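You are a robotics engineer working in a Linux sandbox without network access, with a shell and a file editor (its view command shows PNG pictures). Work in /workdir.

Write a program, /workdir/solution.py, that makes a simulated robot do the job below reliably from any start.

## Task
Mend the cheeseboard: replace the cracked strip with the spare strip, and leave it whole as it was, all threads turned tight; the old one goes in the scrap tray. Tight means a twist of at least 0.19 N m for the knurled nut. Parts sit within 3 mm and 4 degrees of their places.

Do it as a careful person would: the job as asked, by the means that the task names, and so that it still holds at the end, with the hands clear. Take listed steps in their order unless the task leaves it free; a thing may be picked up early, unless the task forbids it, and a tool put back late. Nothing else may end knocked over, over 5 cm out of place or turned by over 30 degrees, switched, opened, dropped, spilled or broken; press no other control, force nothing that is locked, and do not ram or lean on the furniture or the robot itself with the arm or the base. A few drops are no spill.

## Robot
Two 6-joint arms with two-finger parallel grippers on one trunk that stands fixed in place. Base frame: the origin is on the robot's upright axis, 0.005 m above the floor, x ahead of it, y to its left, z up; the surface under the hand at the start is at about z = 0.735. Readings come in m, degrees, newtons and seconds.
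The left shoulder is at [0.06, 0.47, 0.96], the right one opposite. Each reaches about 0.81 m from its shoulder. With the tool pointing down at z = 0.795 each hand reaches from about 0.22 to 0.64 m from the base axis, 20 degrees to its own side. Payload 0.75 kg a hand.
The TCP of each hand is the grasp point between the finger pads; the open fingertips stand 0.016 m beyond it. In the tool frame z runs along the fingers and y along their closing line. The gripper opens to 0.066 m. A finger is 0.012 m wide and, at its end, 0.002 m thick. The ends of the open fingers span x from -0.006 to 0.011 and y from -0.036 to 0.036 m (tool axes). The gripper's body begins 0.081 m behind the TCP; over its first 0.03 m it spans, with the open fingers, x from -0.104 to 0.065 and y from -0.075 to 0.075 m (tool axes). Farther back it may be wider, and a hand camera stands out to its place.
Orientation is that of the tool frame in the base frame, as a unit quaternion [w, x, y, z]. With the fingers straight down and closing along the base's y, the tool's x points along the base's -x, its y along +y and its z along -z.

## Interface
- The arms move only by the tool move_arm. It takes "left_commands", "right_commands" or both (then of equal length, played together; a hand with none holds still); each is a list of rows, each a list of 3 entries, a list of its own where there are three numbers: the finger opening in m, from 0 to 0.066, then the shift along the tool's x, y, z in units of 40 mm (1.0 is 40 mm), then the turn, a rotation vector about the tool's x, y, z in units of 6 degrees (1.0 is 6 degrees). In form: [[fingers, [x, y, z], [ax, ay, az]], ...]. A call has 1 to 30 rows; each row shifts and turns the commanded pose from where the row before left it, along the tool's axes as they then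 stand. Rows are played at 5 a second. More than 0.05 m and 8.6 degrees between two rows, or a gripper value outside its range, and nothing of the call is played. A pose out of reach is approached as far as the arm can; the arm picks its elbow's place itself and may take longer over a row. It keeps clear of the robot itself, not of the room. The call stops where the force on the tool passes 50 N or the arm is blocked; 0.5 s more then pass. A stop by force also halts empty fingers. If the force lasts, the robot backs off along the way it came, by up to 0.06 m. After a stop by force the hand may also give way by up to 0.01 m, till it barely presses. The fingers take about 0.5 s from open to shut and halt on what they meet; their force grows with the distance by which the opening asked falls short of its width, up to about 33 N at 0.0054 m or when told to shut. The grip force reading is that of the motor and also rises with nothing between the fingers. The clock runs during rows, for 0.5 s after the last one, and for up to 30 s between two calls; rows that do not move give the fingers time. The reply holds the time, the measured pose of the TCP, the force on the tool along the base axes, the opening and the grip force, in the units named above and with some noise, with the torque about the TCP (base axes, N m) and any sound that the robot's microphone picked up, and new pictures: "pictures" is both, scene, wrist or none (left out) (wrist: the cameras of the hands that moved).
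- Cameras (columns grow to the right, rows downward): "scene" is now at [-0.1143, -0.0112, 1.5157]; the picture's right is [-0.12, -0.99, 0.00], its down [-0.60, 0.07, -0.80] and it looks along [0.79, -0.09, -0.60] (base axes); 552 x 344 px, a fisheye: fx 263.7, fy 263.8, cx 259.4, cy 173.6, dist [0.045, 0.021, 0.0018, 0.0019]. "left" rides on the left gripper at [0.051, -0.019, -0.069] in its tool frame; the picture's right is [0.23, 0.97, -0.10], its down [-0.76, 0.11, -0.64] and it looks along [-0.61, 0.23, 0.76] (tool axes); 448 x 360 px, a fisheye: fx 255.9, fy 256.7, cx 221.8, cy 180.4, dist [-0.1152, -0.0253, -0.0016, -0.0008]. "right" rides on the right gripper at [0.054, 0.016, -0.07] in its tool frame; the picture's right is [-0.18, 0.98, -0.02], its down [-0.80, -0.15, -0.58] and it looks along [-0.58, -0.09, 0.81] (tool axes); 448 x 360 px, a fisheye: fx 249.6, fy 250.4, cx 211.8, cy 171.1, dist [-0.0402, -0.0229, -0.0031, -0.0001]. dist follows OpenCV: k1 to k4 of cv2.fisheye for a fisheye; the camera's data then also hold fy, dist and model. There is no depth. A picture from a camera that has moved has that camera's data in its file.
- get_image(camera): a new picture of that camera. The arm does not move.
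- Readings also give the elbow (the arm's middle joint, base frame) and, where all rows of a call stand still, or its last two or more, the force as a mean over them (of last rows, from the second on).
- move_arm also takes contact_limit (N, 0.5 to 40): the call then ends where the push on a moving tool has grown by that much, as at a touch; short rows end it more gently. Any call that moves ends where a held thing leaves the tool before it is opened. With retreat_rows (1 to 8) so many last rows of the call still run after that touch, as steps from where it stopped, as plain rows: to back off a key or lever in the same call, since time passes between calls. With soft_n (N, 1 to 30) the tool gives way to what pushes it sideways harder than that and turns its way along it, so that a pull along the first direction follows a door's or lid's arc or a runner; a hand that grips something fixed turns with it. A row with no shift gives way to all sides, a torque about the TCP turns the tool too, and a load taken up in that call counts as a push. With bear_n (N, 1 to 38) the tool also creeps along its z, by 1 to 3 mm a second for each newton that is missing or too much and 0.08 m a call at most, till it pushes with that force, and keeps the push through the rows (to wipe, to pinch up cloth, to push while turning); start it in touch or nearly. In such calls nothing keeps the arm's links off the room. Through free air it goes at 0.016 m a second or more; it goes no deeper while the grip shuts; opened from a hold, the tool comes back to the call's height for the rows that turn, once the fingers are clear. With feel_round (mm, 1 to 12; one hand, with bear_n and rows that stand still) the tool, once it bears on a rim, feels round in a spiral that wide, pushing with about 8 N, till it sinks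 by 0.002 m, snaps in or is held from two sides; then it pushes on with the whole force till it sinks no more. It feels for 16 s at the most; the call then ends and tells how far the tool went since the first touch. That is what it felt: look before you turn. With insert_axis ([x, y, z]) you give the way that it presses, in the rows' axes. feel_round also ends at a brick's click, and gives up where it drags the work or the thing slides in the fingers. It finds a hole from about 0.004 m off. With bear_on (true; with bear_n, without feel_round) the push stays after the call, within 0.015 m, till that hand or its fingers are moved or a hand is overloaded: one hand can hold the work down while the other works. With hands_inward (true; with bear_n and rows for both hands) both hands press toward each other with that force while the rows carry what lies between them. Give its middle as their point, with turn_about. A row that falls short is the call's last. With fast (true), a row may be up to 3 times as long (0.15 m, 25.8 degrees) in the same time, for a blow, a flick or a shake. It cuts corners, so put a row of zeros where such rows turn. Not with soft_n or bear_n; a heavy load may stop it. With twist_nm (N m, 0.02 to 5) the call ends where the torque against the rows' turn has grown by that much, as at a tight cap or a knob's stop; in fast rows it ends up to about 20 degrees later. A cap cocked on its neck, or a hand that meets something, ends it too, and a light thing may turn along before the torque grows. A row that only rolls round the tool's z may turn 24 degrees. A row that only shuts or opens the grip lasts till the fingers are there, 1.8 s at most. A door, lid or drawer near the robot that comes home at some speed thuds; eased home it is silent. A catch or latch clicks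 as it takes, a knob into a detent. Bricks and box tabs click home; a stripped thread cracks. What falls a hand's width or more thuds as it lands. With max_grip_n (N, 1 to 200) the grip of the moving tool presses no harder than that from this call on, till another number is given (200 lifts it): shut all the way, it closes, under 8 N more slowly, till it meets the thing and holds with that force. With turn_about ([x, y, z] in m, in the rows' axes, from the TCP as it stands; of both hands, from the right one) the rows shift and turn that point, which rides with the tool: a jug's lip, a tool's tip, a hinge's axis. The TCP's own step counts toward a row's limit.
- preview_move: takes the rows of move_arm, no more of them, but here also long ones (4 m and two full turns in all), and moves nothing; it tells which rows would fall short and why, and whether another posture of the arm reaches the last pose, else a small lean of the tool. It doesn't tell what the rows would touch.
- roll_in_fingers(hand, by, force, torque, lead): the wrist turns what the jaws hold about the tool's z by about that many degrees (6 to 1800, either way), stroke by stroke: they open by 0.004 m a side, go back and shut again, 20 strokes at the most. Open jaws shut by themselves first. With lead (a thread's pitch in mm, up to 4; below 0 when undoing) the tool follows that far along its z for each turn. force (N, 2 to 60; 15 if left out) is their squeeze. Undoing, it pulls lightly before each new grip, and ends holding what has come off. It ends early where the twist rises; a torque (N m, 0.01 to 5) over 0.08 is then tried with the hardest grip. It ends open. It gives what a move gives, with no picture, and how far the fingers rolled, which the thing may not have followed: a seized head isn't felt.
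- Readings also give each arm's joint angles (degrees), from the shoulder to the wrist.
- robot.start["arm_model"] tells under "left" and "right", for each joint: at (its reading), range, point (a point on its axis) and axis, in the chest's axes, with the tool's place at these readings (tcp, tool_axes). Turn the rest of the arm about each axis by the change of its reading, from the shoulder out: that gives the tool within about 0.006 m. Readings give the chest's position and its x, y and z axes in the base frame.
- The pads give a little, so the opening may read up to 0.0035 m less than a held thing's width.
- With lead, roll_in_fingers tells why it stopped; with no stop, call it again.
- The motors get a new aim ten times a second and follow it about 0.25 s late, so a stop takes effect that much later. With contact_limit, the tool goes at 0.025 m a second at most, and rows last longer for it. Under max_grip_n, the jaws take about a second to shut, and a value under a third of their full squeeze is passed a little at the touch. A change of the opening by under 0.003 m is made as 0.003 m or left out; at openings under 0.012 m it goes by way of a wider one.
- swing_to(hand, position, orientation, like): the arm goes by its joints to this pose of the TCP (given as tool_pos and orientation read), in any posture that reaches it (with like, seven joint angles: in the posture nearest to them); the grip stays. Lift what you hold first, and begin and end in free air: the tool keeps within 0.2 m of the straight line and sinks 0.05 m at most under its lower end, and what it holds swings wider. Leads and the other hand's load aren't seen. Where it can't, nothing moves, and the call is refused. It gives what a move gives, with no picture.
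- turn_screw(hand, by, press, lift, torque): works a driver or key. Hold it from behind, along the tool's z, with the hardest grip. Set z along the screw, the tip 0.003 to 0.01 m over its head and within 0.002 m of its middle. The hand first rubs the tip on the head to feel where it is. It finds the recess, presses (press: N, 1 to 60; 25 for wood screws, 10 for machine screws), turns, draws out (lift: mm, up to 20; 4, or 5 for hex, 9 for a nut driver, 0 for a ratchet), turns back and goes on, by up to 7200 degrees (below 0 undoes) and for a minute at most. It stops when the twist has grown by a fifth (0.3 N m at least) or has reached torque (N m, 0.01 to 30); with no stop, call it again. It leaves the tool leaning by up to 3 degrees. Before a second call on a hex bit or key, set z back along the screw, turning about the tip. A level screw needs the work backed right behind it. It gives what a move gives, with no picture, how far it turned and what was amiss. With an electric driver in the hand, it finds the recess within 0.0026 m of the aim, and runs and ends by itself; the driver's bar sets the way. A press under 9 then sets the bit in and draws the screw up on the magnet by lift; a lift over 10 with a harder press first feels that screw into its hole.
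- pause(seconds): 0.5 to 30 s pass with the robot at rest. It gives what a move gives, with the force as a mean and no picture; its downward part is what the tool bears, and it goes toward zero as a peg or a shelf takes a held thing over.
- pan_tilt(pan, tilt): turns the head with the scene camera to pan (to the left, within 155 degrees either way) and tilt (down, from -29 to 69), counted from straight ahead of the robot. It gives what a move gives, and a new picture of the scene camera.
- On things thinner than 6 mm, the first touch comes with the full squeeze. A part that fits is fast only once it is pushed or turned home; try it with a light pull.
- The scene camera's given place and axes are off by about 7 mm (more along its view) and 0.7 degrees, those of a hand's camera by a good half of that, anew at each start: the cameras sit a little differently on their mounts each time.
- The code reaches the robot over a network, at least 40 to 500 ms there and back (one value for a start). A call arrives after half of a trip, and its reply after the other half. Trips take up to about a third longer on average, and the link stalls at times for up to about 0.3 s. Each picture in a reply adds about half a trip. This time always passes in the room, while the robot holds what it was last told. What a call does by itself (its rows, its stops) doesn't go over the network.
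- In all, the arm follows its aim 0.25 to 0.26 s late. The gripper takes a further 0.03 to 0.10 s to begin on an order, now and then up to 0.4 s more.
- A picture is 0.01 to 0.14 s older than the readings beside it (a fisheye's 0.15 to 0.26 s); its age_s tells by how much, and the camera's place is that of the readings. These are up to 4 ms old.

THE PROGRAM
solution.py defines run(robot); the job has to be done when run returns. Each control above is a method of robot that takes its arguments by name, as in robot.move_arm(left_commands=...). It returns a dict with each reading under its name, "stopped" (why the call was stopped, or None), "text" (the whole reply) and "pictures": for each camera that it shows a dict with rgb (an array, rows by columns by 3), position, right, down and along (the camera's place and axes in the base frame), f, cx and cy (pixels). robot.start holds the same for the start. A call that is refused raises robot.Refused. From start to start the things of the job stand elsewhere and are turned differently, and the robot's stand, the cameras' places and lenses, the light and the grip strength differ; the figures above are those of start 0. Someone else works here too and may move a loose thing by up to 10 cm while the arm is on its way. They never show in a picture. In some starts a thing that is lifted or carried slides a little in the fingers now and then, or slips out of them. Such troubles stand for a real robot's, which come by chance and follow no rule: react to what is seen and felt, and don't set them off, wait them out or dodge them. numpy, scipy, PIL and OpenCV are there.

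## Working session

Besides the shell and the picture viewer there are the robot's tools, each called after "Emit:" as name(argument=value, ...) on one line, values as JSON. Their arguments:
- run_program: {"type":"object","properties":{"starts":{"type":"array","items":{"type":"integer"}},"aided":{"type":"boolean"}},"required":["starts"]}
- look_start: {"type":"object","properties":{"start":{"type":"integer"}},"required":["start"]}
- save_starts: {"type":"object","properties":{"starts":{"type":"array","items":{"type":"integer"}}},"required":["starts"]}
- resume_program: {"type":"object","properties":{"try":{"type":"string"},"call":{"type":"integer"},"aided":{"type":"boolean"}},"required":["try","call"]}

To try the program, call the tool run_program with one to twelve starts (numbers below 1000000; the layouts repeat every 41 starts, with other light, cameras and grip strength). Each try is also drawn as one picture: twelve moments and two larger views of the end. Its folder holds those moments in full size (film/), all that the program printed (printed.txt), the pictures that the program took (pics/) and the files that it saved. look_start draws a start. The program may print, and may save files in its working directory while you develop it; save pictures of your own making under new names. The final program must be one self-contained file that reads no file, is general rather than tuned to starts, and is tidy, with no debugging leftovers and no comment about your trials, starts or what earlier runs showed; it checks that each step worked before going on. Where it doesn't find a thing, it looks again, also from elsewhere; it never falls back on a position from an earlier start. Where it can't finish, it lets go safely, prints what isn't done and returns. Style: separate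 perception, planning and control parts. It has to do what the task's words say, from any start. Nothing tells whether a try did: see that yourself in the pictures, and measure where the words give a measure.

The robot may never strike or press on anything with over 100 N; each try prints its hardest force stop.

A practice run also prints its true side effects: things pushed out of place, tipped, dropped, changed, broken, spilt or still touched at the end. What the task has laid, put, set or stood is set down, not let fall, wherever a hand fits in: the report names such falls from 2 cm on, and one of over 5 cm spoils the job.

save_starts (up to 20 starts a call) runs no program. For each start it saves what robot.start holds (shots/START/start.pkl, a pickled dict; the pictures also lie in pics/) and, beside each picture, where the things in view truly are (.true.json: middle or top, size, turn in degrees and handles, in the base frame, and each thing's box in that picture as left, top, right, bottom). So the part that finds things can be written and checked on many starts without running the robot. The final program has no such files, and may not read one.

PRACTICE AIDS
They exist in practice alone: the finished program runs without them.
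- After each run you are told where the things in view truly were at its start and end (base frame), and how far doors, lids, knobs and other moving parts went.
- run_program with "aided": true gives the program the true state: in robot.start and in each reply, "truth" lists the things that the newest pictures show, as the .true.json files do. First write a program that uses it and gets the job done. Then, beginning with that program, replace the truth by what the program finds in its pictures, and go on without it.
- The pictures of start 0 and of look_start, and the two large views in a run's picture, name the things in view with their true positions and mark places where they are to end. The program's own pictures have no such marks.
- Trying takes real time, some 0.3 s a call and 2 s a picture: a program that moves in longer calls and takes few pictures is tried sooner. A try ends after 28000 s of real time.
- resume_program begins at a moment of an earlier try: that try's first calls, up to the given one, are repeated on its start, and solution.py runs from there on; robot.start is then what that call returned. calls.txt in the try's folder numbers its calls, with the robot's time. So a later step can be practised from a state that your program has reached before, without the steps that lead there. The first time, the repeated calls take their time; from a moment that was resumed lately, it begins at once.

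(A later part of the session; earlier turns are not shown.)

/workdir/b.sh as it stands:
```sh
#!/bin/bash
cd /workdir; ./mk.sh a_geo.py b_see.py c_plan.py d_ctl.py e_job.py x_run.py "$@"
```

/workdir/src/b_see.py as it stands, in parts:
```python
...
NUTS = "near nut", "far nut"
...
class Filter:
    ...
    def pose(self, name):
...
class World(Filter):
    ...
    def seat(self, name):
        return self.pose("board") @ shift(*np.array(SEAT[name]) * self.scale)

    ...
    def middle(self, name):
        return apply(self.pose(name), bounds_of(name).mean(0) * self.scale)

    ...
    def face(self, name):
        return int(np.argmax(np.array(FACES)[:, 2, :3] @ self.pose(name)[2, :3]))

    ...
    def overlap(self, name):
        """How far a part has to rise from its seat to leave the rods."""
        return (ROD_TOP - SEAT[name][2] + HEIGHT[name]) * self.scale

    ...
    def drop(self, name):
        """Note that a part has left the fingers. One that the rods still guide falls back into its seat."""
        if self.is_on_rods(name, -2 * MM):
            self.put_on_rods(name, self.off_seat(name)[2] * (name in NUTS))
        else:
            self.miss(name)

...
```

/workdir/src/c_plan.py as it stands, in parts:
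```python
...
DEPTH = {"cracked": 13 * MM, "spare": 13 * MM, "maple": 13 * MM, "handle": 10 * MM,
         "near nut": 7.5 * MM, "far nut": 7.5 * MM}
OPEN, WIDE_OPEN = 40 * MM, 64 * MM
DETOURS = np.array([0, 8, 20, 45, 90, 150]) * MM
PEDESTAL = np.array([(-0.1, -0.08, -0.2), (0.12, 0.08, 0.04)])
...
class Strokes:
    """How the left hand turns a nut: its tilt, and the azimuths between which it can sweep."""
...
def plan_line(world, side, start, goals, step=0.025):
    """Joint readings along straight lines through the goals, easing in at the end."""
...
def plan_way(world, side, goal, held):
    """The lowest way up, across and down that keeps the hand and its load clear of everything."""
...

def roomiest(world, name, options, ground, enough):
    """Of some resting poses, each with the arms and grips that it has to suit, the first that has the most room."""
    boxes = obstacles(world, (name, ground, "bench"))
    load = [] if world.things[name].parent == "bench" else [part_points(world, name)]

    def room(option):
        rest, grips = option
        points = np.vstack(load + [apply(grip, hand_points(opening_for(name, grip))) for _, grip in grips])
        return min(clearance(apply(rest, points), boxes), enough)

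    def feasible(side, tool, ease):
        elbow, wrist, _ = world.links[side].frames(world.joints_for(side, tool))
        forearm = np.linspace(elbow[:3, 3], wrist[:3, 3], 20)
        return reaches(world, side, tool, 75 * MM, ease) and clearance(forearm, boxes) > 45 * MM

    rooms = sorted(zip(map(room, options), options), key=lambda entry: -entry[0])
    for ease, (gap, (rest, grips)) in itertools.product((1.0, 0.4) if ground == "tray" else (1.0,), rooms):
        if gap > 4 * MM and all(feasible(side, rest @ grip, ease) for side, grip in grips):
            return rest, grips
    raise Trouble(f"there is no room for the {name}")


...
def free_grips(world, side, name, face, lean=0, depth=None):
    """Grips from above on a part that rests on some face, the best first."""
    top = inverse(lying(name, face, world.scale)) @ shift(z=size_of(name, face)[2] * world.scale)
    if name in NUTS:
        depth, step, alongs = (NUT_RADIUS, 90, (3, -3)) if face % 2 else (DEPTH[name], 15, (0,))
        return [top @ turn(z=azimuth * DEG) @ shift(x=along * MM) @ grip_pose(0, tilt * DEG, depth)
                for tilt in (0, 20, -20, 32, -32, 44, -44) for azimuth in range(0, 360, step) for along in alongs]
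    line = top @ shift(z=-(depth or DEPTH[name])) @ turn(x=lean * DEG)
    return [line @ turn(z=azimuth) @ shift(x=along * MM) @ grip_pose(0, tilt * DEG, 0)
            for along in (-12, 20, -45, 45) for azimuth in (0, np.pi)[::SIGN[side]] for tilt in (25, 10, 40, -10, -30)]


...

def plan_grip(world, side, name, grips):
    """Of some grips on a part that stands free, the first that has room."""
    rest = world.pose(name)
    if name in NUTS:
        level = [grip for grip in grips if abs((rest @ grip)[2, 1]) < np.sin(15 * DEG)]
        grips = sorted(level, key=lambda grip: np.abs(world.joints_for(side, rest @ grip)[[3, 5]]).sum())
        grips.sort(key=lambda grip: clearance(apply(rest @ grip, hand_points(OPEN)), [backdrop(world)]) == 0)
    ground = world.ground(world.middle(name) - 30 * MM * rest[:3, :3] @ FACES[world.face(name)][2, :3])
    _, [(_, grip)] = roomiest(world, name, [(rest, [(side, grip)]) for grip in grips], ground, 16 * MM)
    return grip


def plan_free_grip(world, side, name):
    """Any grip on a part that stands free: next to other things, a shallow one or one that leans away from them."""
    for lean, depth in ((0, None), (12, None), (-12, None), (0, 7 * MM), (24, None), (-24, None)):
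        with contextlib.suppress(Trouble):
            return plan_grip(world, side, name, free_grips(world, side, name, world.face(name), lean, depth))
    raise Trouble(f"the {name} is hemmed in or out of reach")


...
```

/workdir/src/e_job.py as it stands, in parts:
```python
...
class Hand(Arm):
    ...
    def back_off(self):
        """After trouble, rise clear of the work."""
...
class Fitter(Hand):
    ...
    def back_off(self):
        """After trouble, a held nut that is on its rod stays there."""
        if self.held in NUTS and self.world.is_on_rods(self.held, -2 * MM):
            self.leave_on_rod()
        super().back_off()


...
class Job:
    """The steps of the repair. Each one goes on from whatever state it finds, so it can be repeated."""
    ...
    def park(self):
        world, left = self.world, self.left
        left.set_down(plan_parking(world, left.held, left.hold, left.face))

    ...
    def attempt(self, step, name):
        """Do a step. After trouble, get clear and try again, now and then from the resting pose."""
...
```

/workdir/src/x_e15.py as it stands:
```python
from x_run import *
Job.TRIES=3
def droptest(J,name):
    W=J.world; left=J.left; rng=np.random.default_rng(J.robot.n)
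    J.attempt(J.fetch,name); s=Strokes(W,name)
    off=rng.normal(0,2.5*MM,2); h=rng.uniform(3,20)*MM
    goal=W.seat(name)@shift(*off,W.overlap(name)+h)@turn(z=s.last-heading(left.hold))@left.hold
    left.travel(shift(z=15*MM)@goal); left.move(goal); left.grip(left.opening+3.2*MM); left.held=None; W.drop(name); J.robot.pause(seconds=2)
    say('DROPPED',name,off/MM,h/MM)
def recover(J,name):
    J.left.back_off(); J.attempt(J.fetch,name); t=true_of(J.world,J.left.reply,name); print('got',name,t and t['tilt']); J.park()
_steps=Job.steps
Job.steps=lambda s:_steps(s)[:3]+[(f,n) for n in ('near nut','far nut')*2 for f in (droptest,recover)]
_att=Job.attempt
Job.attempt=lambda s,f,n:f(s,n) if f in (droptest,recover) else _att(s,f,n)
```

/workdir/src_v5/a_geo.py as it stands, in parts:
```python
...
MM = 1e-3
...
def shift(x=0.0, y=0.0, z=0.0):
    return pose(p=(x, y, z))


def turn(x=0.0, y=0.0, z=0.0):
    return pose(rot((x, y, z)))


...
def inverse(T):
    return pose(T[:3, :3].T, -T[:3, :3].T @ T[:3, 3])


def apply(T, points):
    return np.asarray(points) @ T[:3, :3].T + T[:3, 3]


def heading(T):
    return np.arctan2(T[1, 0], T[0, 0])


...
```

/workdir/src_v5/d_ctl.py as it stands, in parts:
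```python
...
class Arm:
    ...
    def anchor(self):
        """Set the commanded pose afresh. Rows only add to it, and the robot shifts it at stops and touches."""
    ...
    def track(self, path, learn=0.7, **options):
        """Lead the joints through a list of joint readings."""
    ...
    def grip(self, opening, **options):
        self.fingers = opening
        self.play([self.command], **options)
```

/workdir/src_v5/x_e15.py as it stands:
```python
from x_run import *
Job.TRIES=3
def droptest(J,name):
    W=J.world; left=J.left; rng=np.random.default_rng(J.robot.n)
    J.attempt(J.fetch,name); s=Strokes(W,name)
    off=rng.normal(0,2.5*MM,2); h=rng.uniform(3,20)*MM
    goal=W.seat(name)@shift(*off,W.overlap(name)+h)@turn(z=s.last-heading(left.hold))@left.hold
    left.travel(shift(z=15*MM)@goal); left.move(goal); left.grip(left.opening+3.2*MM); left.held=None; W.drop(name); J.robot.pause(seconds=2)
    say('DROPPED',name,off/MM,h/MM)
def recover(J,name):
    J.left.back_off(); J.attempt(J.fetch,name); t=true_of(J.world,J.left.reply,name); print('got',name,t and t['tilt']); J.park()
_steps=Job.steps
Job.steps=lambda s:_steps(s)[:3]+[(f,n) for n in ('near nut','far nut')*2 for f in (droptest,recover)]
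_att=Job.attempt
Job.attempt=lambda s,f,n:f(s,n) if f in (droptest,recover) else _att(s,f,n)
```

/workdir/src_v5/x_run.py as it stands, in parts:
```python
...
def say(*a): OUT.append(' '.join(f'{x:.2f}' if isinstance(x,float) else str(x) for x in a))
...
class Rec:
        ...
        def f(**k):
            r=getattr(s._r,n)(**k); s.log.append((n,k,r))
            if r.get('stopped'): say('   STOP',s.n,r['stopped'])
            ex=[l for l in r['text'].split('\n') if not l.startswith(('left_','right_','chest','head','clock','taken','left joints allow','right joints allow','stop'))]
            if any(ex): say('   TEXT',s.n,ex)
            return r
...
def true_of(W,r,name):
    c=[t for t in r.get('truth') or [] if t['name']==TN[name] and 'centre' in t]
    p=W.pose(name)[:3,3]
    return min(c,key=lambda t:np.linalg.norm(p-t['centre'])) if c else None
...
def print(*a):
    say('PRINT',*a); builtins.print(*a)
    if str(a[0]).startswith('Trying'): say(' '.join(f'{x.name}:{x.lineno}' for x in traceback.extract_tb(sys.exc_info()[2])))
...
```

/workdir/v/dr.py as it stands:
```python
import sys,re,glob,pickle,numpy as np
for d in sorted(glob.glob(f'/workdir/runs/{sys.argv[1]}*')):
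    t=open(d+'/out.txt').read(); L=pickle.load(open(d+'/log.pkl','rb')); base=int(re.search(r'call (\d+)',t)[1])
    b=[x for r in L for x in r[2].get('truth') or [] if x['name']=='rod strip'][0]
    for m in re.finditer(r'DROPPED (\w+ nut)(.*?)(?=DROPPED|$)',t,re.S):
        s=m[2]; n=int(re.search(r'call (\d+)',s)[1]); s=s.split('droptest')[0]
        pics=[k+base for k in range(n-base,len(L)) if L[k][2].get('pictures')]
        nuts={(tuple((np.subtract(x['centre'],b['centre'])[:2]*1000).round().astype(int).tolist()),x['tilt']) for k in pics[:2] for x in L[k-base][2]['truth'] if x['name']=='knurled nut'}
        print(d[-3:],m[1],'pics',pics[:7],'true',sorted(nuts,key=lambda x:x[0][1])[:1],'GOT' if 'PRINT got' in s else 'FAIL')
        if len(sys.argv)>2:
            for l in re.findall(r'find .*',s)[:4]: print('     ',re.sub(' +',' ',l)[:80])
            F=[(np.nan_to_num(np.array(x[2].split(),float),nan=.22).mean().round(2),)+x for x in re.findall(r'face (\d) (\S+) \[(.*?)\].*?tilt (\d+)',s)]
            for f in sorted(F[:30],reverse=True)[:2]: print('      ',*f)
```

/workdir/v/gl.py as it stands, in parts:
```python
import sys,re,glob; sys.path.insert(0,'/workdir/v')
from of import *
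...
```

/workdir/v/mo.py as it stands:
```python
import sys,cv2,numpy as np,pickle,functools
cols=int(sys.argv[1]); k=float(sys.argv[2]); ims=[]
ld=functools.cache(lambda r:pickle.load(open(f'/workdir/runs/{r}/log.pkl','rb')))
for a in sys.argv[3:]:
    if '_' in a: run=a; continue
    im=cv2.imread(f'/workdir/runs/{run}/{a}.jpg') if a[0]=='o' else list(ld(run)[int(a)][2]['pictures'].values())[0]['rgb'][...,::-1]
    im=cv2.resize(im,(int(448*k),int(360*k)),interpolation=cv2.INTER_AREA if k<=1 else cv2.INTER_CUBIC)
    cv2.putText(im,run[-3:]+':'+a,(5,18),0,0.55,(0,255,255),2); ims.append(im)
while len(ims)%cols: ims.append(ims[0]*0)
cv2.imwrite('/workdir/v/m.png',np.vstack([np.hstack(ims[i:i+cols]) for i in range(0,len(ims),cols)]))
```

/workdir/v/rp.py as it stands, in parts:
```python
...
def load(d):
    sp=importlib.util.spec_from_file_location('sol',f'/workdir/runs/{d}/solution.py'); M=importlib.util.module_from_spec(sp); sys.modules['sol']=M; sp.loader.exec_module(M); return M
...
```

```bash
cd /workdir; python - <<'E'
import sys; sys.path.insert(0,'/workdir/v'); from ed import sub
sub('c_plan.py','''def roomiest(world, name, options, ground, enough):''','''def roomiest(world, name, options, ground, enough, least=MARGIN):''')
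sub('c_plan.py','''if gap > 4 * MM and all(''','''if gap > least and all(''')
sub('c_plan.py','''OPEN, WIDE_OPEN = 40 * MM, 64 * MM
''','''OPEN, WIDE_OPEN, MARGIN = 40 * MM, 64 * MM, 4 * MM
''')
sub('c_plan.py','''def plan_grip(world, side, name, grips):''','''def plan_grip(world, side, name, grips, least=MARGIN):''')
sub('c_plan.py','''for grip in grips], ground, 16 * MM)''','''for grip in grips], ground, 16 * MM, least)''')
sub('c_plan.py','''    for lean, depth in ((0, None), (12, None), (-12, None), (0, 7 * MM), (24, None), (-24, None)):
        with contextlib.suppress(Trouble):
            return plan_grip(world, side, name, free_grips(world, side, name, world.face(name), lean, depth))
''','''    kinds = (0, None), (12, None), (-12, None), (0, 7 * MM), (24, None), (-24, None)
    for least, kind in itertools.product((MARGIN, 0.5 * MM), ((0, None), (0, 4 * MM)) if name in NUTS else kinds):
        with contextlib.suppress(Trouble):
            return plan_grip(world, side, name, free_grips(world, side, name, world.face(name), *kind), least)
''')
sub('c_plan.py','''else (DEPTH[name], 15, (0,))''','''else (depth or DEPTH[name], 15, (0,))''')
E
grep "^===" runs/042_start126/out.txt; ./ck.sh 042_start126 8;  ./b.sh x_ck.py x_e15.py; tail -3 runs/042_start126/calls.txt | cut -c1-80
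```

```text
=== step 6 recover far nut call 256 t 570.70
=== step 7 droptest near nut call 355 t 748.00
=== step 8 recover near nut call 372 t 779.00
call 372
392 825.8 s move_arm
393 826.6 s swing_to
394 830.0 s move_arm
```

Emit:
resume_program(try="042_start126", call=372, aided=true)

```text
start 126: the program ran to its end; ended at 956 s after 98 calls; force stops 0; side effects: none; picture: runs/043_start126/film.png
truly, at the start (base frame, m): rod strip middle [0.394, 0.131, 0.858], turned -93.0 degrees; padauk board strip middle [0.394, 0.131, 0.796], turned -93.0 degrees; maple board strip middle [0.394, 0.131, 0.817], turned -93.0 degrees; spare strip middle [0.473, 0.423, 0.773], turned -93.0 degrees; maple board strip middle [0.394, 0.131, 0.888], turned -93.0 degrees; handle strip middle [0.394, 0.131, 0.925], turned -93.0 degrees; knurled nut middle [0.397, 0.211, 0.957], turned -93.0 degrees; knurled nut middle [0.39, 0.051, 0.957], turned -93.0 degrees; cracked strip middle [0.394, 0.131, 0.853], turned -93.0 degrees; scrap tray top [0.344, -0.181, 0.746], turned -99.0 degrees; board cradle middle [0.394, 0.131, 0.76], turned -93.0 degrees; scrap tray middle [0.344, -0.181, 0.763], turned -99.0 degrees; repair parts board middle [0.377, 0.427, 0.75], turned -93.0 degrees; leaflet middle [0.652, 0.167, 0.874], turned -96.0 degrees
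truly, at the end (base frame, m): rod strip middle [0.394, 0.131, 0.858], turned -93.0 degrees; padauk board strip middle [0.394, 0.132, 0.796], turned -93.0 degrees; maple board strip middle [0.394, 0.132, 0.817], turned -93.0 degrees; spare strip middle [0.473, 0.423, 0.773], turned -93.0 degrees; maple board strip middle [0.394, 0.132, 0.888], turned -93.0 degrees; handle strip middle [0.394, 0.132, 0.925], turned -93.0 degrees; knurled nut middle [0.409, 0.548, 0.759], turned 160.0 degrees; knurled nut middle [0.365, 0.551, 0.759], turned -152.0 degrees; cracked strip middle [0.394, 0.132, 0.853], turned -93.0 degrees; scrap tray top [0.344, -0.181, 0.746], turned -99.0 degrees; scrap tray middle [0.344, -0.181, 0.763], turned -99.0 degrees; repair parts board middle [0.377, 0.427, 0.75], turned -93.0 degrees; board cradle middle [0.394, 0.131, 0.76], turned -93.0 degrees
got near nut 1
got far nut 1
end 470
```

```bash
cd /workdir; cat > src/x_e16.py <<'E'
from x_run import *
Job.TRIES=4
def droptest(J,name):
    W=J.world; left=J.left; rng=np.random.default_rng(J.robot.n)
    J.attempt(J.fetch,name); s=Strokes(W,name)
    goal=W.seat(name)@shift(0,0,W.overlap(name)+15*MM)@turn(z=s.last-heading(left.hold))@left.hold
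    left.anchor(); path=plan_line(W,'left',left.pose,plan_way(W,'left',goal,name))
    k=int(len(path)*rng.uniform(0.25,1)); left.track(path[:k+1]); at=apply(inverse(W.pose('board')),W.middle(name))/MM
    left.grip(left.opening+3.2*MM); J.robot.pause(seconds=1); left.track(path[k:]); left.held=None; W.drop(name)
    say('DROPPED',name,at); print('drop',at.round())
def recover(J,name):
    J.left.back_off(); J.attempt(J.fetch,name); t=true_of(J.world,J.left.reply,name); print('got',name,t and t['tilt']); J.park()
_steps=Job.steps
Job.steps=lambda s:_steps(s)[:3]+[(f,n) for n in ('far nut','near nut','far nut') for f in (droptest,recover)]
_att=Job.attempt
Job.attempt=lambda s,f,n:f(s,n) if f in (droptest,recover) else _att(s,f,n)
E
./b.sh x_e16.py
```

```text
(no output)
```

Emit:
run_program(starts=[124,125,127,128,129,130,131,133], aided=true)

```text
start 124: the program ran to its end; ended at 1085 s after 480 calls; force stops 0; side effects: none; picture: runs/044_start124/film.png
truly, at the start (base frame, m): rod strip middle [0.4, 0.103, 0.836], turned -83.0 degrees; padauk board strip middle [0.4, 0.103, 0.78], turned -83.0 degrees; maple board strip middle [0.4, 0.103, 0.799], turned -83.0 degrees; spare strip middle [0.421, 0.403, 0.759], turned -83.0 degrees; maple board strip middle [0.4, 0.103, 0.862], turned -83.0 degrees; handle strip middle [0.4, 0.103, 0.895], turned -83.0 degrees; knurled nut middle [0.392, 0.174, 0.923], turned -83.0 degrees; knurled nut middle [0.409, 0.032, 0.923], turned -83.0 degrees; cracked strip middle [0.4, 0.103, 0.831], turned -83.0 degrees; scrap tray top [0.498, -0.176, 0.736], turned -93.0 degrees; board cradle middle [0.4, 0.103, 0.748], turned -83.0 degrees; repair parts board middle [0.336, 0.393, 0.739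], turned -83.0 degrees; leaflet middle [0.684, 0.176, 0.864], turned -89.0 degrees; scrap tray middle [0.498, -0.176, 0.751], turned -93.0 degrees
truly, at the end (base frame, m): rod strip middle [0.4, 0.103, 0.836], turned -83.0 degrees; padauk board strip middle [0.4, 0.103, 0.78], turned -83.0 degrees; maple board strip middle [0.4, 0.103, 0.799], turned -83.0 degrees; spare strip middle [0.422, 0.403, 0.759], turned -83.0 degrees; maple board strip middle [0.4, 0.103, 0.862], turned -83.0 degrees; handle strip middle [0.4, 0.103, 0.895], turned -83.0 degrees; knurled nut middle [0.347, 0.503, 0.747], turned -42.0 degrees; knurled nut middle [0.293, 0.498, 0.747], turned 167.0 degrees; cracked strip middle [0.4, 0.103, 0.831], turned -83.0 degrees; scrap tray top [0.498, -0.176, 0.736], turned -93.0 degrees; repair parts board middle [0.337, 0.393, 0.739], turned -83.0 degrees; board cradle middle [0.4, 0.103, 0.748], turned -83.0 degrees; scrap tray middle [0.498, -0.176, 0.751], turned -93.0 degrees
drop [-89. -83. 155.]
got far nut 0
drop [-71.  -2. 217.]
got near nut 1
Trying again, as the far nut is not seen in its place.
drop [-112.  -84.  146.]
got far nut 0
end 480

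start 125: the program ran to its end; ended at 805 s after 354 calls; force stops 0; side effects: none; picture: runs/044_start125/film.png
truly, at the start (base frame, m): rod strip middle [0.419, 0.138, 0.859], turned -93.0 degrees; padauk board strip middle [0.419, 0.138, 0.799], turned -93.0 degrees; maple board strip middle [0.419, 0.138, 0.82], turned -93.0 degrees; spare strip middle [0.5, 0.429, 0.776], turned -93.0 degrees; maple board strip middle [0.419, 0.138, 0.888], turned -93.0 degrees; handle strip middle [0.419, 0.138, 0.924], turned -93.0 degrees; knurled nut middle [0.423, 0.216, 0.955], turned -93.0 degrees; knurled nut middle [0.414, 0.061, 0.955], turned -93.0 degrees; cracked strip middle [0.419, 0.138, 0.854], turned -93.0 degrees; scrap tray top [0.388, -0.221, 0.75], turned -97.0 degrees; board cradle middle [0.419, 0.138, 0.764], turned -93.0 degrees; scrap tray middle [0.388, -0.221, 0.767], turned -97.0 degrees; repair parts board middle [0.407, 0.434, 0.754], turned -93.0 degrees; leaflet middle [0.673, 0.163, 0.879], turned -92.0 degrees
truly, at the end (base frame, m): rod strip middle [0.418, 0.139, 0.859], turned -93.0 degrees; padauk board strip middle [0.418, 0.138, 0.799], turned -94.0 degrees; maple board strip middle [0.418, 0.138, 0.82], turned -94.0 degrees; spare strip middle [0.5, 0.429, 0.776], turned -94.0 degrees; maple board strip middle [0.418, 0.138, 0.888], turned -94.0 degrees; handle strip middle [0.418, 0.138, 0.924], turned -94.0 degrees; knurled nut middle [0.441, 0.552, 0.763], turned -143.0 degrees; knurled nut middle [0.398, 0.555, 0.763], turned -74.0 degrees; cracked strip middle [0.418, 0.138, 0.854], turned -94.0 degrees; scrap tray top [0.388, -0.221, 0.75], turned -97.0 degrees; scrap tray middle [0.388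, -0.221, 0.767], turned -97.0 degrees; repair parts board middle [0.407, 0.434, 0.754], turned -94.0 degrees; board cradle middle [0.419, 0.138, 0.764], turned -93.0 degrees
drop [ 76.  -0. 246.]
got far nut 0
drop [-183.    0.  199.]
got near nut 0
drop [  7. -78. 211.]
got far nut 1
end 354

start 127: the program ran to its end; ended at 1053 s after 516 calls; force stops 0; side effects: striped nut2 was dropped, not set down; striped nut1 was dropped, not set down; picture: runs/044_start127/film.png
truly, at the start (base frame, m): rod strip middle [0.416, 0.019, 0.848], turned -90.0 degrees; padauk board strip middle [0.416, 0.019, 0.788], turned -90.0 degrees; maple board strip middle [0.416, 0.019, 0.809], turned -90.0 degrees; spare strip middle [0.479, 0.314, 0.766], turned -90.0 degrees; maple board strip middle [0.416, 0.019, 0.877], turned -90.0 degrees; handle strip middle [0.416, 0.019, 0.913], turned -90.0 degrees; knurled nut middle [0.416, 0.096, 0.944], turned -90.0 degrees; knurled nut middle [0.416, -0.059, 0.944], turned -90.0 degrees; cracked strip middle [0.416, 0.019, 0.843], turned -90.0 degrees; scrap tray top [0.379, -0.298, 0.74], turned -91.0 degrees; board cradle middle [0.416, 0.019, 0.753], turned -90.0 degrees; scrap tray middle [0.379, -0.298, 0.756], turned -91.0 degrees
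truly, at the end (base frame, m): rod strip middle [0.416, 0.018, 0.848], turned -90.0 degrees; padauk board strip middle [0.416, 0.018, 0.788], turned -90.0 degrees; maple board strip middle [0.416, 0.018, 0.809], turned -90.0 degrees; spare strip middle [0.479, 0.314, 0.766], turned -90.0 degrees; maple board strip middle [0.415, 0.018, 0.877], turned -90.0 degrees; handle strip middle [0.415, 0.018, 0.913], turned -90.0 degrees; knurled nut middle [0.414, 0.429, 0.753], turned 172.0 degrees; knurled nut middle [0.356, 0.434, 0.753], turned -36.0 degrees; cracked strip middle [0.415, 0.018, 0.843], turned -90.0 degrees; scrap tray top [0.379, -0.298, 0.74], turned -91.0 degrees; scrap tray middle [0.379, -0.298, 0.756], turned -91.0 degrees; repair parts board middle [0.386, 0.314, 0.743], turned -90.0 degrees
drop [-10. -77. 196.]
got far nut 0
drop [-78.   2. 265.]
got near nut 0
drop [ 11. -80. 205.]
got far nut 0
end 516

start 128: the program ran to its end; ended at 1105 s after 478 calls; force stops 0; side effects: striped nut2 on the floor; picture: runs/044_start128/film.png
truly, at the start (base frame, m): rod strip middle [0.422, 0.109, 0.845], turned -94.0 degrees; padauk board strip middle [0.422, 0.109, 0.786], turned -94.0 degrees; maple board strip middle [0.422, 0.109, 0.806], turned -94.0 degrees; spare strip middle [0.503, 0.399, 0.764], turned -94.0 degrees; maple board strip middle [0.422, 0.109, 0.873], turned -94.0 degrees; handle strip middle [0.422, 0.109, 0.908], turned -94.0 degrees; knurled nut middle [0.427, 0.185, 0.938], turned -94.0 degrees; knurled nut middle [0.417, 0.033, 0.938], turned -94.0 degrees; cracked strip middle [0.422, 0.109, 0.84], turned -94.0 degrees; scrap tray top [0.426, -0.209, 0.738], turned -107.0 degrees;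 board cradle middle [0.422, 0.109, 0.752], turned -94.0 degrees; scrap tray middle [0.426, -0.209, 0.755], turned -107.0 degrees
truly, at the end (base frame, m): rod strip middle [0.422, 0.109, 0.845], turned -94.0 degrees; padauk board strip middle [0.422, 0.109, 0.786], turned -94.0 degrees; maple board strip middle [0.422, 0.109, 0.806], turned -94.0 degrees; maple board strip middle [0.422, 0.109, 0.873], turned -94.0 degrees; handle strip middle [0.422, 0.109, 0.908], turned -94.0 degrees; cracked strip middle [0.422, 0.109, 0.84], turned -94.0 degrees; scrap tray top [0.426, -0.209, 0.738], turned -107.0 degrees; board cradle middle [0.422, 0.109, 0.752], turned -94.0 degrees; scrap tray middle [0.426, -0.209, 0.755], turned -107.0 degrees; repair parts board middle [0.412, 0.406, 0.742], turned -94.0 degrees; leaflet middle [0.673, -0.001, 0.867], turned -90.0 degrees
drop [ 26. -86. 208.]
Trying again, as cannot find the far nut.
Trying again, as cannot find the far nut.
Trying again, as cannot find the far nut.
step 4 <run_path>.Trouble: cannot find the far nut

start 129: the program ran to its end; ended at 1037 s after 400 calls; force stops 0; side effects: none; picture: runs/044_start129/film.png
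truly, at the start (base frame, m): rod strip middle [0.411, 0.121, 0.846], turned -86.0 degrees; padauk board strip middle [0.411, 0.121, 0.788], turned -86.0 degrees; maple board strip middle [0.411, 0.121, 0.808], turned -86.0 degrees; spare strip middle [0.449, 0.42, 0.767], turned -86.0 degrees; maple board strip middle [0.411, 0.121, 0.874], turned -86.0 degrees; handle strip middle [0.411, 0.121, 0.908], turned -86.0 degrees; knurled nut middle [0.406, 0.195, 0.937], turned -86.0 degrees; knurled nut middle [0.416, 0.047, 0.937], turned -86.0 degrees; cracked strip middle [0.411, 0.121, 0.841], turned -86.0 degrees; scrap tray top [0.34, -0.19, 0.742], turned -86.0 degrees; scrap tray middle [0.34, -0.19, 0.758], turned -86.0 degrees; board cradle middle [0.411, 0.121, 0.755], turned -86.0 degrees; repair parts board middle [0.36, 0.414, 0.745], turned -86.0 degrees
truly, at the end (base frame, m): rod strip middle [0.411, 0.121, 0.846], turned -86.0 degrees; padauk board strip middle [0.411, 0.121, 0.788], turned -86.0 degrees; maple board strip middle [0.411, 0.121, 0.808], turned -86.0 degrees; spare strip middle [0.45, 0.419, 0.767], turned -86.0 degrees; maple board strip middle [0.411, 0.121, 0.874], turned -86.0 degrees; handle strip middle [0.411, 0.121, 0.908], turned -86.0 degrees; knurled nut middle [0.297, 0.522, 0.754], turned -53.0 degrees; knurled nut middle [0.381, 0.529, 0.754], turned 112.0 degrees; cracked strip middle [0.411, 0.121, 0.841], turned -86.0 degrees; scrap tray top [0.34, -0.19, 0.742], turned -86.0 degrees; scrap tray middle [0.34, -0.19, 0.758], turned -86.0 degrees; repair parts board middle [0.361, 0.414, 0.745], turned -86.0 degrees; board cradle middle [0.411, 0.121, 0.755], turned -86.0 degrees
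drop [ 49. -78. 212.]
got far nut 1
drop [-73.   0. 235.]
got near nut 0
drop [ 51. -80. 212.]
got far nut 0
end 400

start 130: the program ran to its end; ended at 1751 s after 715 calls; force stops 0; side effects: none; picture: runs/044_start130/film.png
truly, at the start (base frame, m): rod strip middle [0.445, 0.087, 0.85], turned -91.0 degrees; padauk board strip middle [0.445, 0.087, 0.792], turned -91.0 degrees; maple board strip middle [0.445, 0.087, 0.812], turned -91.0 degrees; spare strip middle [0.51, 0.381, 0.77], turned -91.0 degrees; maple board strip middle [0.445, 0.087, 0.878], turned -91.0 degrees; handle strip middle [0.445, 0.087, 0.913], turned -91.0 degrees; knurled nut middle [0.447, 0.162, 0.943], turned -91.0 degrees; knurled nut middle [0.444, 0.011, 0.943], turned -91.0 degrees; cracked strip middle [0.445, 0.087, 0.845], turned -91.0 degrees; scrap tray top [0.338, -0.243, 0.744], turned -91.0 degrees; scrap tray middle [0.338, -0.243, 0.761], turned -91.0 degrees; board cradle middle [0.445, 0.087, 0.758], turned -91.0 degrees
truly, at the end (base frame, m): rod strip middle [0.445, 0.086, 0.85], turned -91.0 degrees; padauk board strip middle [0.445, 0.086, 0.792], turned -91.0 degrees; maple board strip middle [0.445, 0.086, 0.812], turned -91.0 degrees; spare strip middle [0.304, 0.555, 0.767], turned -28.0 degrees; maple board strip middle [0.445, 0.086, 0.878], turned -91.0 degrees; handle strip middle [0.445, 0.086, 0.913], turned -91.0 degrees; knurled nut middle [0.446, 0.267, 0.757], turned 75.0 degrees; cracked strip middle [0.445, 0.086, 0.845], turned -91.0 degrees; scrap tray top [0.338, -0.243, 0.744], turned -91.0 degrees; scrap tray middle [0.338, -0.243, 0.761], turned -91.0 degrees; repair parts board middle [0.422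, 0.381, 0.748], turned -91.0 degrees
drop [ 52. -79. 218.]
got far nut 1
drop [-196.   -2.  184.]
got near nut 0
drop [ 21. -82. 204.]
Trying again, as cannot find the far nut.
Trying again, as the far nut is not seen in its place.
Trying again, as the fingers did not shut on the far nut.
got far nut 0
end 715

start 131: the program ran to its end; ended at 1116 s after 346 calls; force stops 3, the hardest at 52 N; side effects: striped nut1 was dropped, not set down; picture: runs/044_start131/film.png
truly, at the start (base frame, m): rod strip middle [0.368, 0.112, 0.837], turned -91.0 degrees; padauk board strip middle [0.368, 0.112, 0.78], turned -91.0 degrees; maple board strip middle [0.368, 0.112, 0.8], turned -91.0 degrees; spare strip middle [0.428, 0.407, 0.759], turned -91.0 degrees; maple board strip middle [0.368, 0.112, 0.864], turned -91.0 degrees; handle strip middle [0.368, 0.112, 0.898], turned -91.0 degrees; knurled nut middle [0.368, 0.185, 0.927], turned -91.0 degrees; knurled nut middle [0.367, 0.039, 0.927], turned -91.0 degrees; cracked strip middle [0.368, 0.112, 0.832], turned -91.0 degrees; scrap tray top [0.37, -0.186, 0.734], turned -97.0 degrees; board cradle middle [0.368, 0.112, 0.747], turned -91.0 degrees; scrap tray middle [0.37, -0.186, 0.75], turned -97.0 degrees; repair parts board middle [0.34, 0.407, 0.738], turned -91.0 degrees; leaflet middle [0.647, 0.089, 0.863], turned -95.0 degrees
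truly, at the end (base frame, m): rod strip middle [0.367, 0.113, 0.837], turned -91.0 degrees; padauk board strip middle [0.367, 0.113, 0.78], turned -91.0 degrees; maple board strip middle [0.367, 0.113, 0.8], turned -91.0 degrees; spare strip middle [0.294, 0.618, 0.755], turned -79.0 degrees; maple board strip middle [0.368, 0.113, 0.864], turned -90.0 degrees; handle strip middle [0.367, 0.113, 0.898], turned -90.0 degrees; knurled nut middle [0.361, 0.273, 0.747], turned 176.0 degrees; cracked strip middle [0.367, 0.113, 0.832], turned -90.0 degrees; scrap tray top [0.37, -0.186, 0.734], turned -97.0 degrees; finishing pyramid middle [0.457, 0.82, 0.891], turned 74.0 degrees; repair parts board middle [0.341, 0.408, 0.738], turned -91.0 degrees; oiled cherry cheese board middle [0.262, 0.916, 0.679], turned 89.0 degrees; finishing pyramid middle [0.43, 1.019, 0.891], turned 164.0 degrees; workshop drawing middle [0.205, 0.939, 0.871], its own corners [[0.292, 0.844, 0.871], [0.265, 1.052, 0.871], [0.118, 1.033, 0.871], [0.145, 0.825, 0.871]], 100% lying open; scrap tray middle [0.37, -0.186, 0.75], turned -97.0 degrees; oiled purpleheart cheese board middle [0.271, 0.908, 0.519], turned 92.0 degrees
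drop [ 70. -38. 220.]
got far nut None
drop [-135.   -2.  219.]
Trying again, as the spare is not seen in its place.
Trying again, as the left hand was stopped in its travel.
Trying again, as the left hand was stopped in its travel.
step 6 <run_path>.Trouble: the left hand was stopped in its travel

start 133: the program ran to its end; ended at 790 s after 310 calls; force stops 0; side effects: striped nut2 on the floor; picture: runs/044_start133/film.png
truly, at the start (base frame, m): rod strip middle [0.391, 0.071, 0.859], turned -90.0 degrees; padauk board strip middle [0.391, 0.071, 0.797], turned -90.0 degrees; maple board strip middle [0.391, 0.071, 0.818], turned -90.0 degrees; spare strip middle [0.46, 0.366, 0.773], turned -90.0 degrees; maple board strip middle [0.391, 0.071, 0.889], turned -90.0 degrees; handle strip middle [0.391, 0.071, 0.926], turned -90.0 degrees; knurled nut middle [0.392, 0.152, 0.958], turned -90.0 degrees; knurled nut middle [0.39, -0.009, 0.958], turned -90.0 degrees; cracked strip middle [0.391, 0.071, 0.853], turned -90.0 degrees; scrap tray top [0.368, -0.273, 0.746], turned -94.0 degrees; board cradle middle [0.391, 0.071, 0.76], turned -90.0 degrees; scrap tray middle [0.368, -0.273, 0.764], turned -94.0 degrees; repair parts board middle [0.363, 0.367, 0.75], turned -90.0 degrees; leaflet middle [0.641, -0.031, 0.875], turned -99.0 degrees
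truly, at the end (base frame, m): rod strip middle [0.391, 0.072, 0.859], turned -90.0 degrees; padauk board strip middle [0.39, 0.072, 0.797], turned -90.0 degrees; maple board strip middle [0.39, 0.072, 0.818], turned -90.0 degrees; spare strip middle [0.46, 0.366, 0.773], turned -91.0 degrees; maple board strip middle [0.39, 0.072, 0.889], turned -90.0 degrees; handle strip middle [0.39, 0.072, 0.926], turned -91.0 degrees; knurled nut middle [0.393, 0.491, 0.76], turned -16.0 degrees; cracked strip middle [0.39, 0.072, 0.853], turned -91.0 degrees; scrap tray top [0.368, -0.273, 0.746], turned -94.0 degrees; scrap tray middle [0.368, -0.273, 0.764], turned -94.0 degrees; repair parts board middle [0.364, 0.367, 0.75], turned -91.0 degrees; board cradle middle [0.391, 0.071, 0.76], turned -90.0 degrees
Trying again, as the far nut slipped out.
Trying again, as there is no room for the far nut.
Trying again, as there is no room for the far nut.
step 2 <run_path>.Trouble: there is no room for the far nut
```

```bash
cd /workdir; for s in 131 133; do echo "#### $s"; grep -v "^   face" runs/044_start$s/out.txt | sed -n '/=== step 2/,$p' | grep -v -E "^(  File|    [a-zA-Z~]|Traceback|$|The above|     +[~^])" | cut -c1-190 | tail -n +8 | head -60; done
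```

```text
#### 131
146 t 382 lookl 0.1s  tray:0.75 cradle:0.69 spare:0.69 mat:0.37 
153 t 400 lookl 0.2s  tray:0.76 cradle:0.68 spare:0.70 mat:0.39 
158 pull 0 rise 6.30 seen 12.26 hand 5.90 | F [0.6, -0.6, -5.5] [-0.12, -0.05, -0.02] w 23.30
162 t 424 lookl 0.6s  spare:0.76 mat:0.57 near n:0.87 far nu:0.80 | hold [ 0.18 -0.04 -7.37 -0.2   0.11  0.  ]
      truth far nut d[-4.  2. -3.] tilt1 yaw76.0
170 t 437 lookl 0.1s  spare:0.78 mat:0.59 near n:0.88 far nu:0.83 
=== step 3 droptest far nut call 170 t 436.80
173 t 444 lookl 0.2s ('far nut',) spare:0.70 mat:0.60 near n:0.78 far nu:0.80 
176 t 448 lookl 0.2s ('far nut',) spare:0.71 mat:0.57 near n:0.75 far nu:0.81 
178 t 451 lookl 0.2s  mat:0.55 near n:0.72 far nu:0.66 
181 t 456 lookl 0.6s  near n:0.74 far nu:0.44 | hold [ 0.14 -0.02 -8.24  0.33  0.41 -0.  ]
      truth far nut d[-4.  3. -2.] tilt0 yaw76.0
   TEXT 184 ['heard: thud']
DROPPED far nut [ 70.36 -37.54 220.42]
PRINT drop [ 70. -38. 220.]
=== step 4 recover far nut call 186 t 470.30
   find left far nut True moved [ 224.    4. -188.] yaw 0 face 0 support 0.08 scale 0.970
   find left far nut True moved [ 212.  -92. -188.] yaw 0 face 0 support 0.08 scale 0.970
   find left far nut True moved [  56.  260. -179.] yaw 0 face 0 support 0.42 scale 0.970
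212 t 546 lookl 0.4s ('far nut',) spare:0.66 mat:0.58 
215 t 550 lookl 0.2s ('far nut',) spare:0.63 mat:0.60 
217 t 554 lookl 0.2s  spare:0.64 mat:0.60 
220 t 558 lookl 0.5s  spare:0.12 mat:0.64 | hold [-0.61 -0.01 -5.59 -0.17 -0.47 -0.  ]
PRINT got far nut None
223 t 564 lookl 0.6s  spare:-0.02 mat:0.58 near n:0.87 far nu:0.18 | hold [-0.63  0.04 -5.67 -0.19 -0.37 -0.  ]
231 t 578 lookl 0.1s  spare:-0.03 mat:0.56 near n:0.88 far nu:0.30 
=== step 5 droptest near nut call 231 t 577.80
234 t 585 lookl 0.2s ('near nut',) spare:0.24 mat:0.52 near n:0.79 far nu:0.21 
237 t 589 lookl 0.2s ('near nut',) spare:0.25 near n:0.80 far nu:0.22 
239 t 592 lookl 0.2s  spare:0.29 near n:0.66 far nu:0.10 
242 t 597 lookl 0.6s  near n:0.42 far nu:0.12 | hold [-0.2  -0.02 -7.4  -0.26  0.26  0.  ]
   TEXT 245 ['heard: thud']
DROPPED near nut [-135.26   -1.63  218.63]
PRINT drop [-135.   -2.  219.]
=== step 6 recover near nut call 247 t 610.20
   find left near nut True moved [  -8.   88. -180.] yaw 0 face 0 support 0.50 scale 0.971
265 t 670 lookl 0.4s ('near nut',) cradle:0.37 mat:0.45 near n:0.39 far nu:0.06 
PRINT Trying again, as the spare is not seen in its place.
attempt:2158 fetch:2091 make_room:2107 pick_up_anyhow:1710 pick_up:1694 approach:1655 look:1628 g:2255 take_in:2225 take_in:1122
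   find left spare False moved [0. 0. 0.] yaw -90 face 0  scale 0.970
   find left far nut True moved [-4.  4. -0.] yaw 0 face 0 support 0.12 scale 0.970
   find left spare False moved [0. 0. 0.] yaw -90 face 0  scale 0.970
   find left spare False moved [0. 0. 0.] yaw -90 face 0  scale 0.970
   find left far nut True moved [ 4. -4. -0.] yaw 0 face 0 support 0.25 scale 0.970
   find left spare False moved [0. 0. 0.] yaw -90 face 0  scale 0.970
   find left spare False moved [0. 0. 0.] yaw -90 face 0  scale 0.970
   find left spare False moved [0. 0. 0.] yaw -90 face 0  scale 0.970
   find left far nut True moved [ 0.  4. -0.] yaw 0 face 0 support 0.09 scale 0.970
   find left spare False moved [0. 0. 0.] yaw -90 face 0  scale 0.970
   find scene spare False moved [0. 0. 0.] yaw -90 face 0  scale 0.970
   find left spare False moved [0. 0. 0.] yaw -90 face 0  scale 0.970
   find left far nut True moved [ 68. 196.  -9.] yaw 0 face 0 support -0.00 scale 0.970
   find left spare False moved [0. 0. 0.] yaw -90 face 0  scale 0.970
   find left spare False moved [0. 0. 0.] yaw -90 face 0  scale 0.970
   find left spare False moved [0. 0. 0.] yaw -90 face 0  scale 0.970
   find left spare False moved [0. 0. 0.] yaw -90 face 0  scale 0.970
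   STOP 308 stopped in row 30 (left hand): the force on the tool passed its limit at 50 N (the readings are from after the stop); the commanded pose is now the measured one
PRINT Trying again, as the left hand was stopped in its travel.
attempt:2157 find_lost:2024 examine:2007 travel:1643 expect:1639
   find left spare False moved [0. 0. 0.] yaw -90 face 0  scale 0.970
#### 133
157 t 410 lookl 0.2s  tray:0.84 cradle:0.70 
164 t 427 lookl 0.2s  tray:0.83 cradle:0.70 
171 t 444 lookl 0.1s  tray:0.85 cradle:0.70 
178 t 462 lookl 0.1s  tray:0.83 cradle:0.69 
185 t 478 lookl 0.2s  tray:0.83 cradle:0.70 
193 t 498 lookl 0.1s  tray:0.83 cradle:0.70 
200 t 515 lookl 0.2s  tray:0.83 cradle:0.71 
207 t 532 lookl 0.2s  tray:0.85 cradle:0.72 
214 t 549 lookl 0.2s  tray:0.83 cradle:0.70 
221 t 566 lookl 0.1s  tray:0.83 cradle:0.71 
228 t 584 lookl 0.2s  tray:0.83 cradle:0.70 
236 pull 3 rise 6.92 seen 6.08 hand 4.99 | F [-6.3, 16.1, -12.3] [-0.41, -0.14, -0.05] w 26.10
241 t 608 lookl 0.1s  tray:0.84 cradle:0.69 
248 t 625 lookl 0.1s  tray:0.83 cradle:0.71 
257 pull 3 rise 6.92 seen 6.90 hand 3.40 | F [-4.6, 12.4, -10.4] [-0.43, -0.22, -0.06] w 26.40
262 t 651 lookl 0.1s  tray:0.83 cradle:0.70 
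269 t 668 lookl 0.1s  tray:0.84 cradle:0.73 
274 pull 0 rise 6.92 seen 15.23 hand 7.92 | F [-2.8, 5.3, -2.5] [-0.07, -0.05, -0.02] w 26.10
   STOP 277 stopped in row 8 (left hand): the held thing left the tool; the commanded pose is now the measured one
   TEXT 277 ['heard: thud, thud, thud']
PRINT Trying again, as the far nut slipped out.
attempt:2158 set_aside:2056 park:2038 set_down:1731 approach:1654 travel:1643 expect:1637 check_grip:1634
   find left far nut False moved [0. 0. 0.] yaw -174 face 0  scale 1.065
   find left far nut True moved [ 92. 136. 207.] yaw 0 face 0 support -0.04 scale 1.065
   find left far nut True moved [  24. -176.    0.] yaw 0 face 0 support 0.14 scale 1.065
PRINT Trying again, as there is no room for the far nut.
attempt:2158 set_aside:2055 take_off:2051 make_room:2107 pick_up_anyhow:1710 pick_up:1691 plan_grip:1442 roomiest:1358
PRINT Trying again, as there is no room for the far nut.
attempt:2158 set_aside:2055 take_off:2051 make_room:2107 pick_up_anyhow:1710 pick_up:1691 plan_grip:1442 roomiest:1358
    _, [(_, grip)] = roomiest(world, name, [(rest, [(side, grip)]) for grip in grips], ground, 16 * MM, least)
<run_path>.Trouble: there is no room for the far nut
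<run_path>.Trouble: there is no room for the far nut
PRINT step 2 <run_path>.Trouble: there is no room for the far nut
```

```bash
cd /workdir; python v/dr.py 044 | cut -c1-130; sed -n '/=== step 4/,/=== step 5/p' runs/044_start131/out.txt | grep -E "^   (face|find)" | awk '/find/{print; n=0} /face/{if(n++<2)print}' | cut -c1-120; python v/mo.py 4 0.8 044_start131 190 193 196 o199 o207 o212 o215 o220
```

```text
124 far nut pics [281, 285, 288, 292, 295, 298, 300] true [((-102, 122), 0)] GOT
124 near nut pics [335, 338, 341, 343, 346, 350, 357] true [((-8, 71), 0)] GOT
124 far nut pics [419, 423, 426, 429, 432, 435, 438] true [((-121, 134), 90)] GOT
125 far nut pics [199, 203, 206, 208, 211, 215, 223] true [((-5, -78), 0)] GOT
125 near nut pics [265, 269, 272, 275, 278, 281, 284] true [((10, 179), 0)] GOT
125 far nut pics [318, 321, 324, 328, 331, 333, 336] true [((-79, -3), 0)] GOT
127 far nut pics [318, 322, 325, 329, 332, 335, 338] true [((-144, 109), 0)] GOT
127 near nut pics [373, 376, 379, 382, 385, 387, 390] true [((154, 117), 180)] GOT
127 far nut pics [484, 487, 490, 493, 496, 498, 501] true [((-75, 76), 0)] GOT
128 far nut pics [245, 248, 251, 254, 257, 260, 263] true [((-710, -1127), 90)] FAIL
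129 far nut pics [212, 215, 218, 221, 224, 226, 229] true [((-73, -55), 0)] GOT
129 near nut pics [282, 286, 289, 292, 295, 299, 302] true [((-9, 96), 90)] GOT
129 far nut pics [361, 364, 367, 371, 374, 379, 382] true [((-76, -57), 0)] GOT
130 far nut pics [316, 320, 323, 326, 329, 332, 335] true [] GOT
130 near nut pics [416, 420, 423, 426, 429, 432, 434] true [((0, 195), 0)] GOT
130 far nut pics [468, 471, 474, 477, 480, 483, 486] true [((-175, 352), 97)] GOT
131 far nut pics [190, 193, 196, 199, 202, 206, 209] true [] GOT
131 near nut pics [251, 255, 258, 262, 265, 270, 273] true [] FAIL
   find left far nut True moved [ 224.    4. -188.] yaw 0 face 0 support 0.08 scale 0.970
   find left far nut True moved [ 224.    4. -188.] yaw 0 face 0 support 0.08 scale 0.970
   face 0 0 [0.27] tilt 0 [592.  40. 736.]
   find left far nut True moved [ 212.  -92. -188.] yaw 0 face 0 support 0.08 scale 0.970
   find left far nut True moved [ 212.  -92. -188.] yaw 0 face 0 support 0.08 scale 0.970
   face 0 0 [0.26] tilt 0 [581. -57. 736.]
   find left far nut True moved [  56.  260. -179.] yaw 0 face 0 support 0.42 scale 0.970
   find left far nut True moved [  56.  260. -179.] yaw 0 face 0 support 0.42 scale 0.970[ WARN:0@0.097] global loadsave.cpp:275 findDecoder imread_('/workdir/runs/044_start131/o207.jpg'): can't open/read file: check file path/integrity
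Traceback (most recent call last):
  File "/workdir/v/mo.py", line 7, in <module>
    im=cv2.resize(im,(int(448*k),int(360*k)),interpolation=cv2.INTER_AREA if k<=1 else cv2.INTER_CUBIC)
cv2.error: OpenCV(4.12.0) /io/opencv/modules/imgproc/src/resize.cpp:4208: error: (-215:Assertion failed) !ssize.empty() in function 'resize'
```

```bash
cd /workdir; sed -n '/=== step 4/,/=== step 5/p' runs/044_start131/out.txt | grep -E "^   (face|find)" | sed 's/  */ /g' | awk '/find/{n=0} /face/{if(n++<2)print}' | cut -c1-120; python v/mo.py 4 0.8 044_start131 o190 193 o196 o202 206 209 o212 o220 044_start133 280 283 289 292 2>&1 | tail -1; grep -c . runs/044_start133/calls.txt; python - <<'E'
import pickle
L=pickle.load(open('/workdir/runs/044_start133/log.pkl','rb')); print([i for i in range(275,len(L)) if L[i][2].get('pictures')])
for i in (275,276,277,278): print(i,L[i][0],L[i][2]['left_tool_pos'],L[i][2]['clock'])
E
```

```text
 find left far nut True moved [ 224. 4. -188.] yaw 0 face 0 support 0.08 scale 0.970
 face 0 0 [0.27] tilt 0 [592. 40. 736.]
 find left far nut True moved [ 212. -92. -188.] yaw 0 face 0 support 0.08 scale 0.970
 face 0 0 [0.26] tilt 0 [581. -57. 736.]
 find left far nut True moved [ 56. 260. -179.] yaw 0 face 0 support 0.42 scale 0.970

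310
[282, 285, 289, 292, 295, 298, 301, 304]
275 move_arm [0.3866, -0.0094, 0.9937] 681.7
276 swing_to [0.3868, -0.0096, 0.9926] 682.9
277 move_arm [0.3066, 0.0467, 0.9833] 686.2
278 move_arm [0.3066, 0.0467, 0.9833] 687.4
```

```bash
cd /workdir; python v/mo.py 4 0.8 044_start131 o190 193 o196 o202 206 209 o212 o220 044_start133 282 o285 289 o292 2>&1 | tail -1
```

```text
(no output)
```

View /workdir/v/m.png

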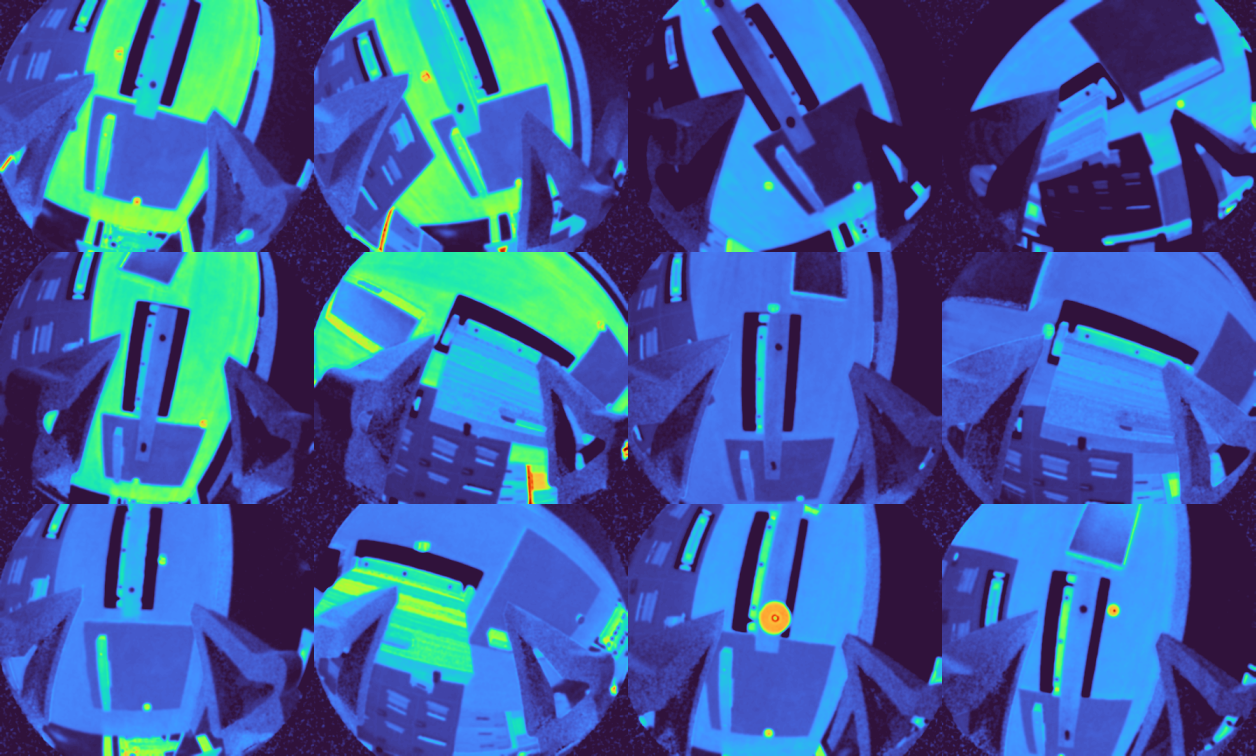

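```bash
cd /workdir; ls runs/044_start131 | grep -E "^o(19|20|21|22)" | xargs; python v/mo.py 4 0.8 044_start131 190 193 199 206 o209 o212 o220 o231 044_start133 282 285 289 292 2>&1 | tail -2
```

```text
o190.jpg o199.jpg o209.jpg o212.jpg o215.jpg o217.jpg o220.jpg o223.jpg
```

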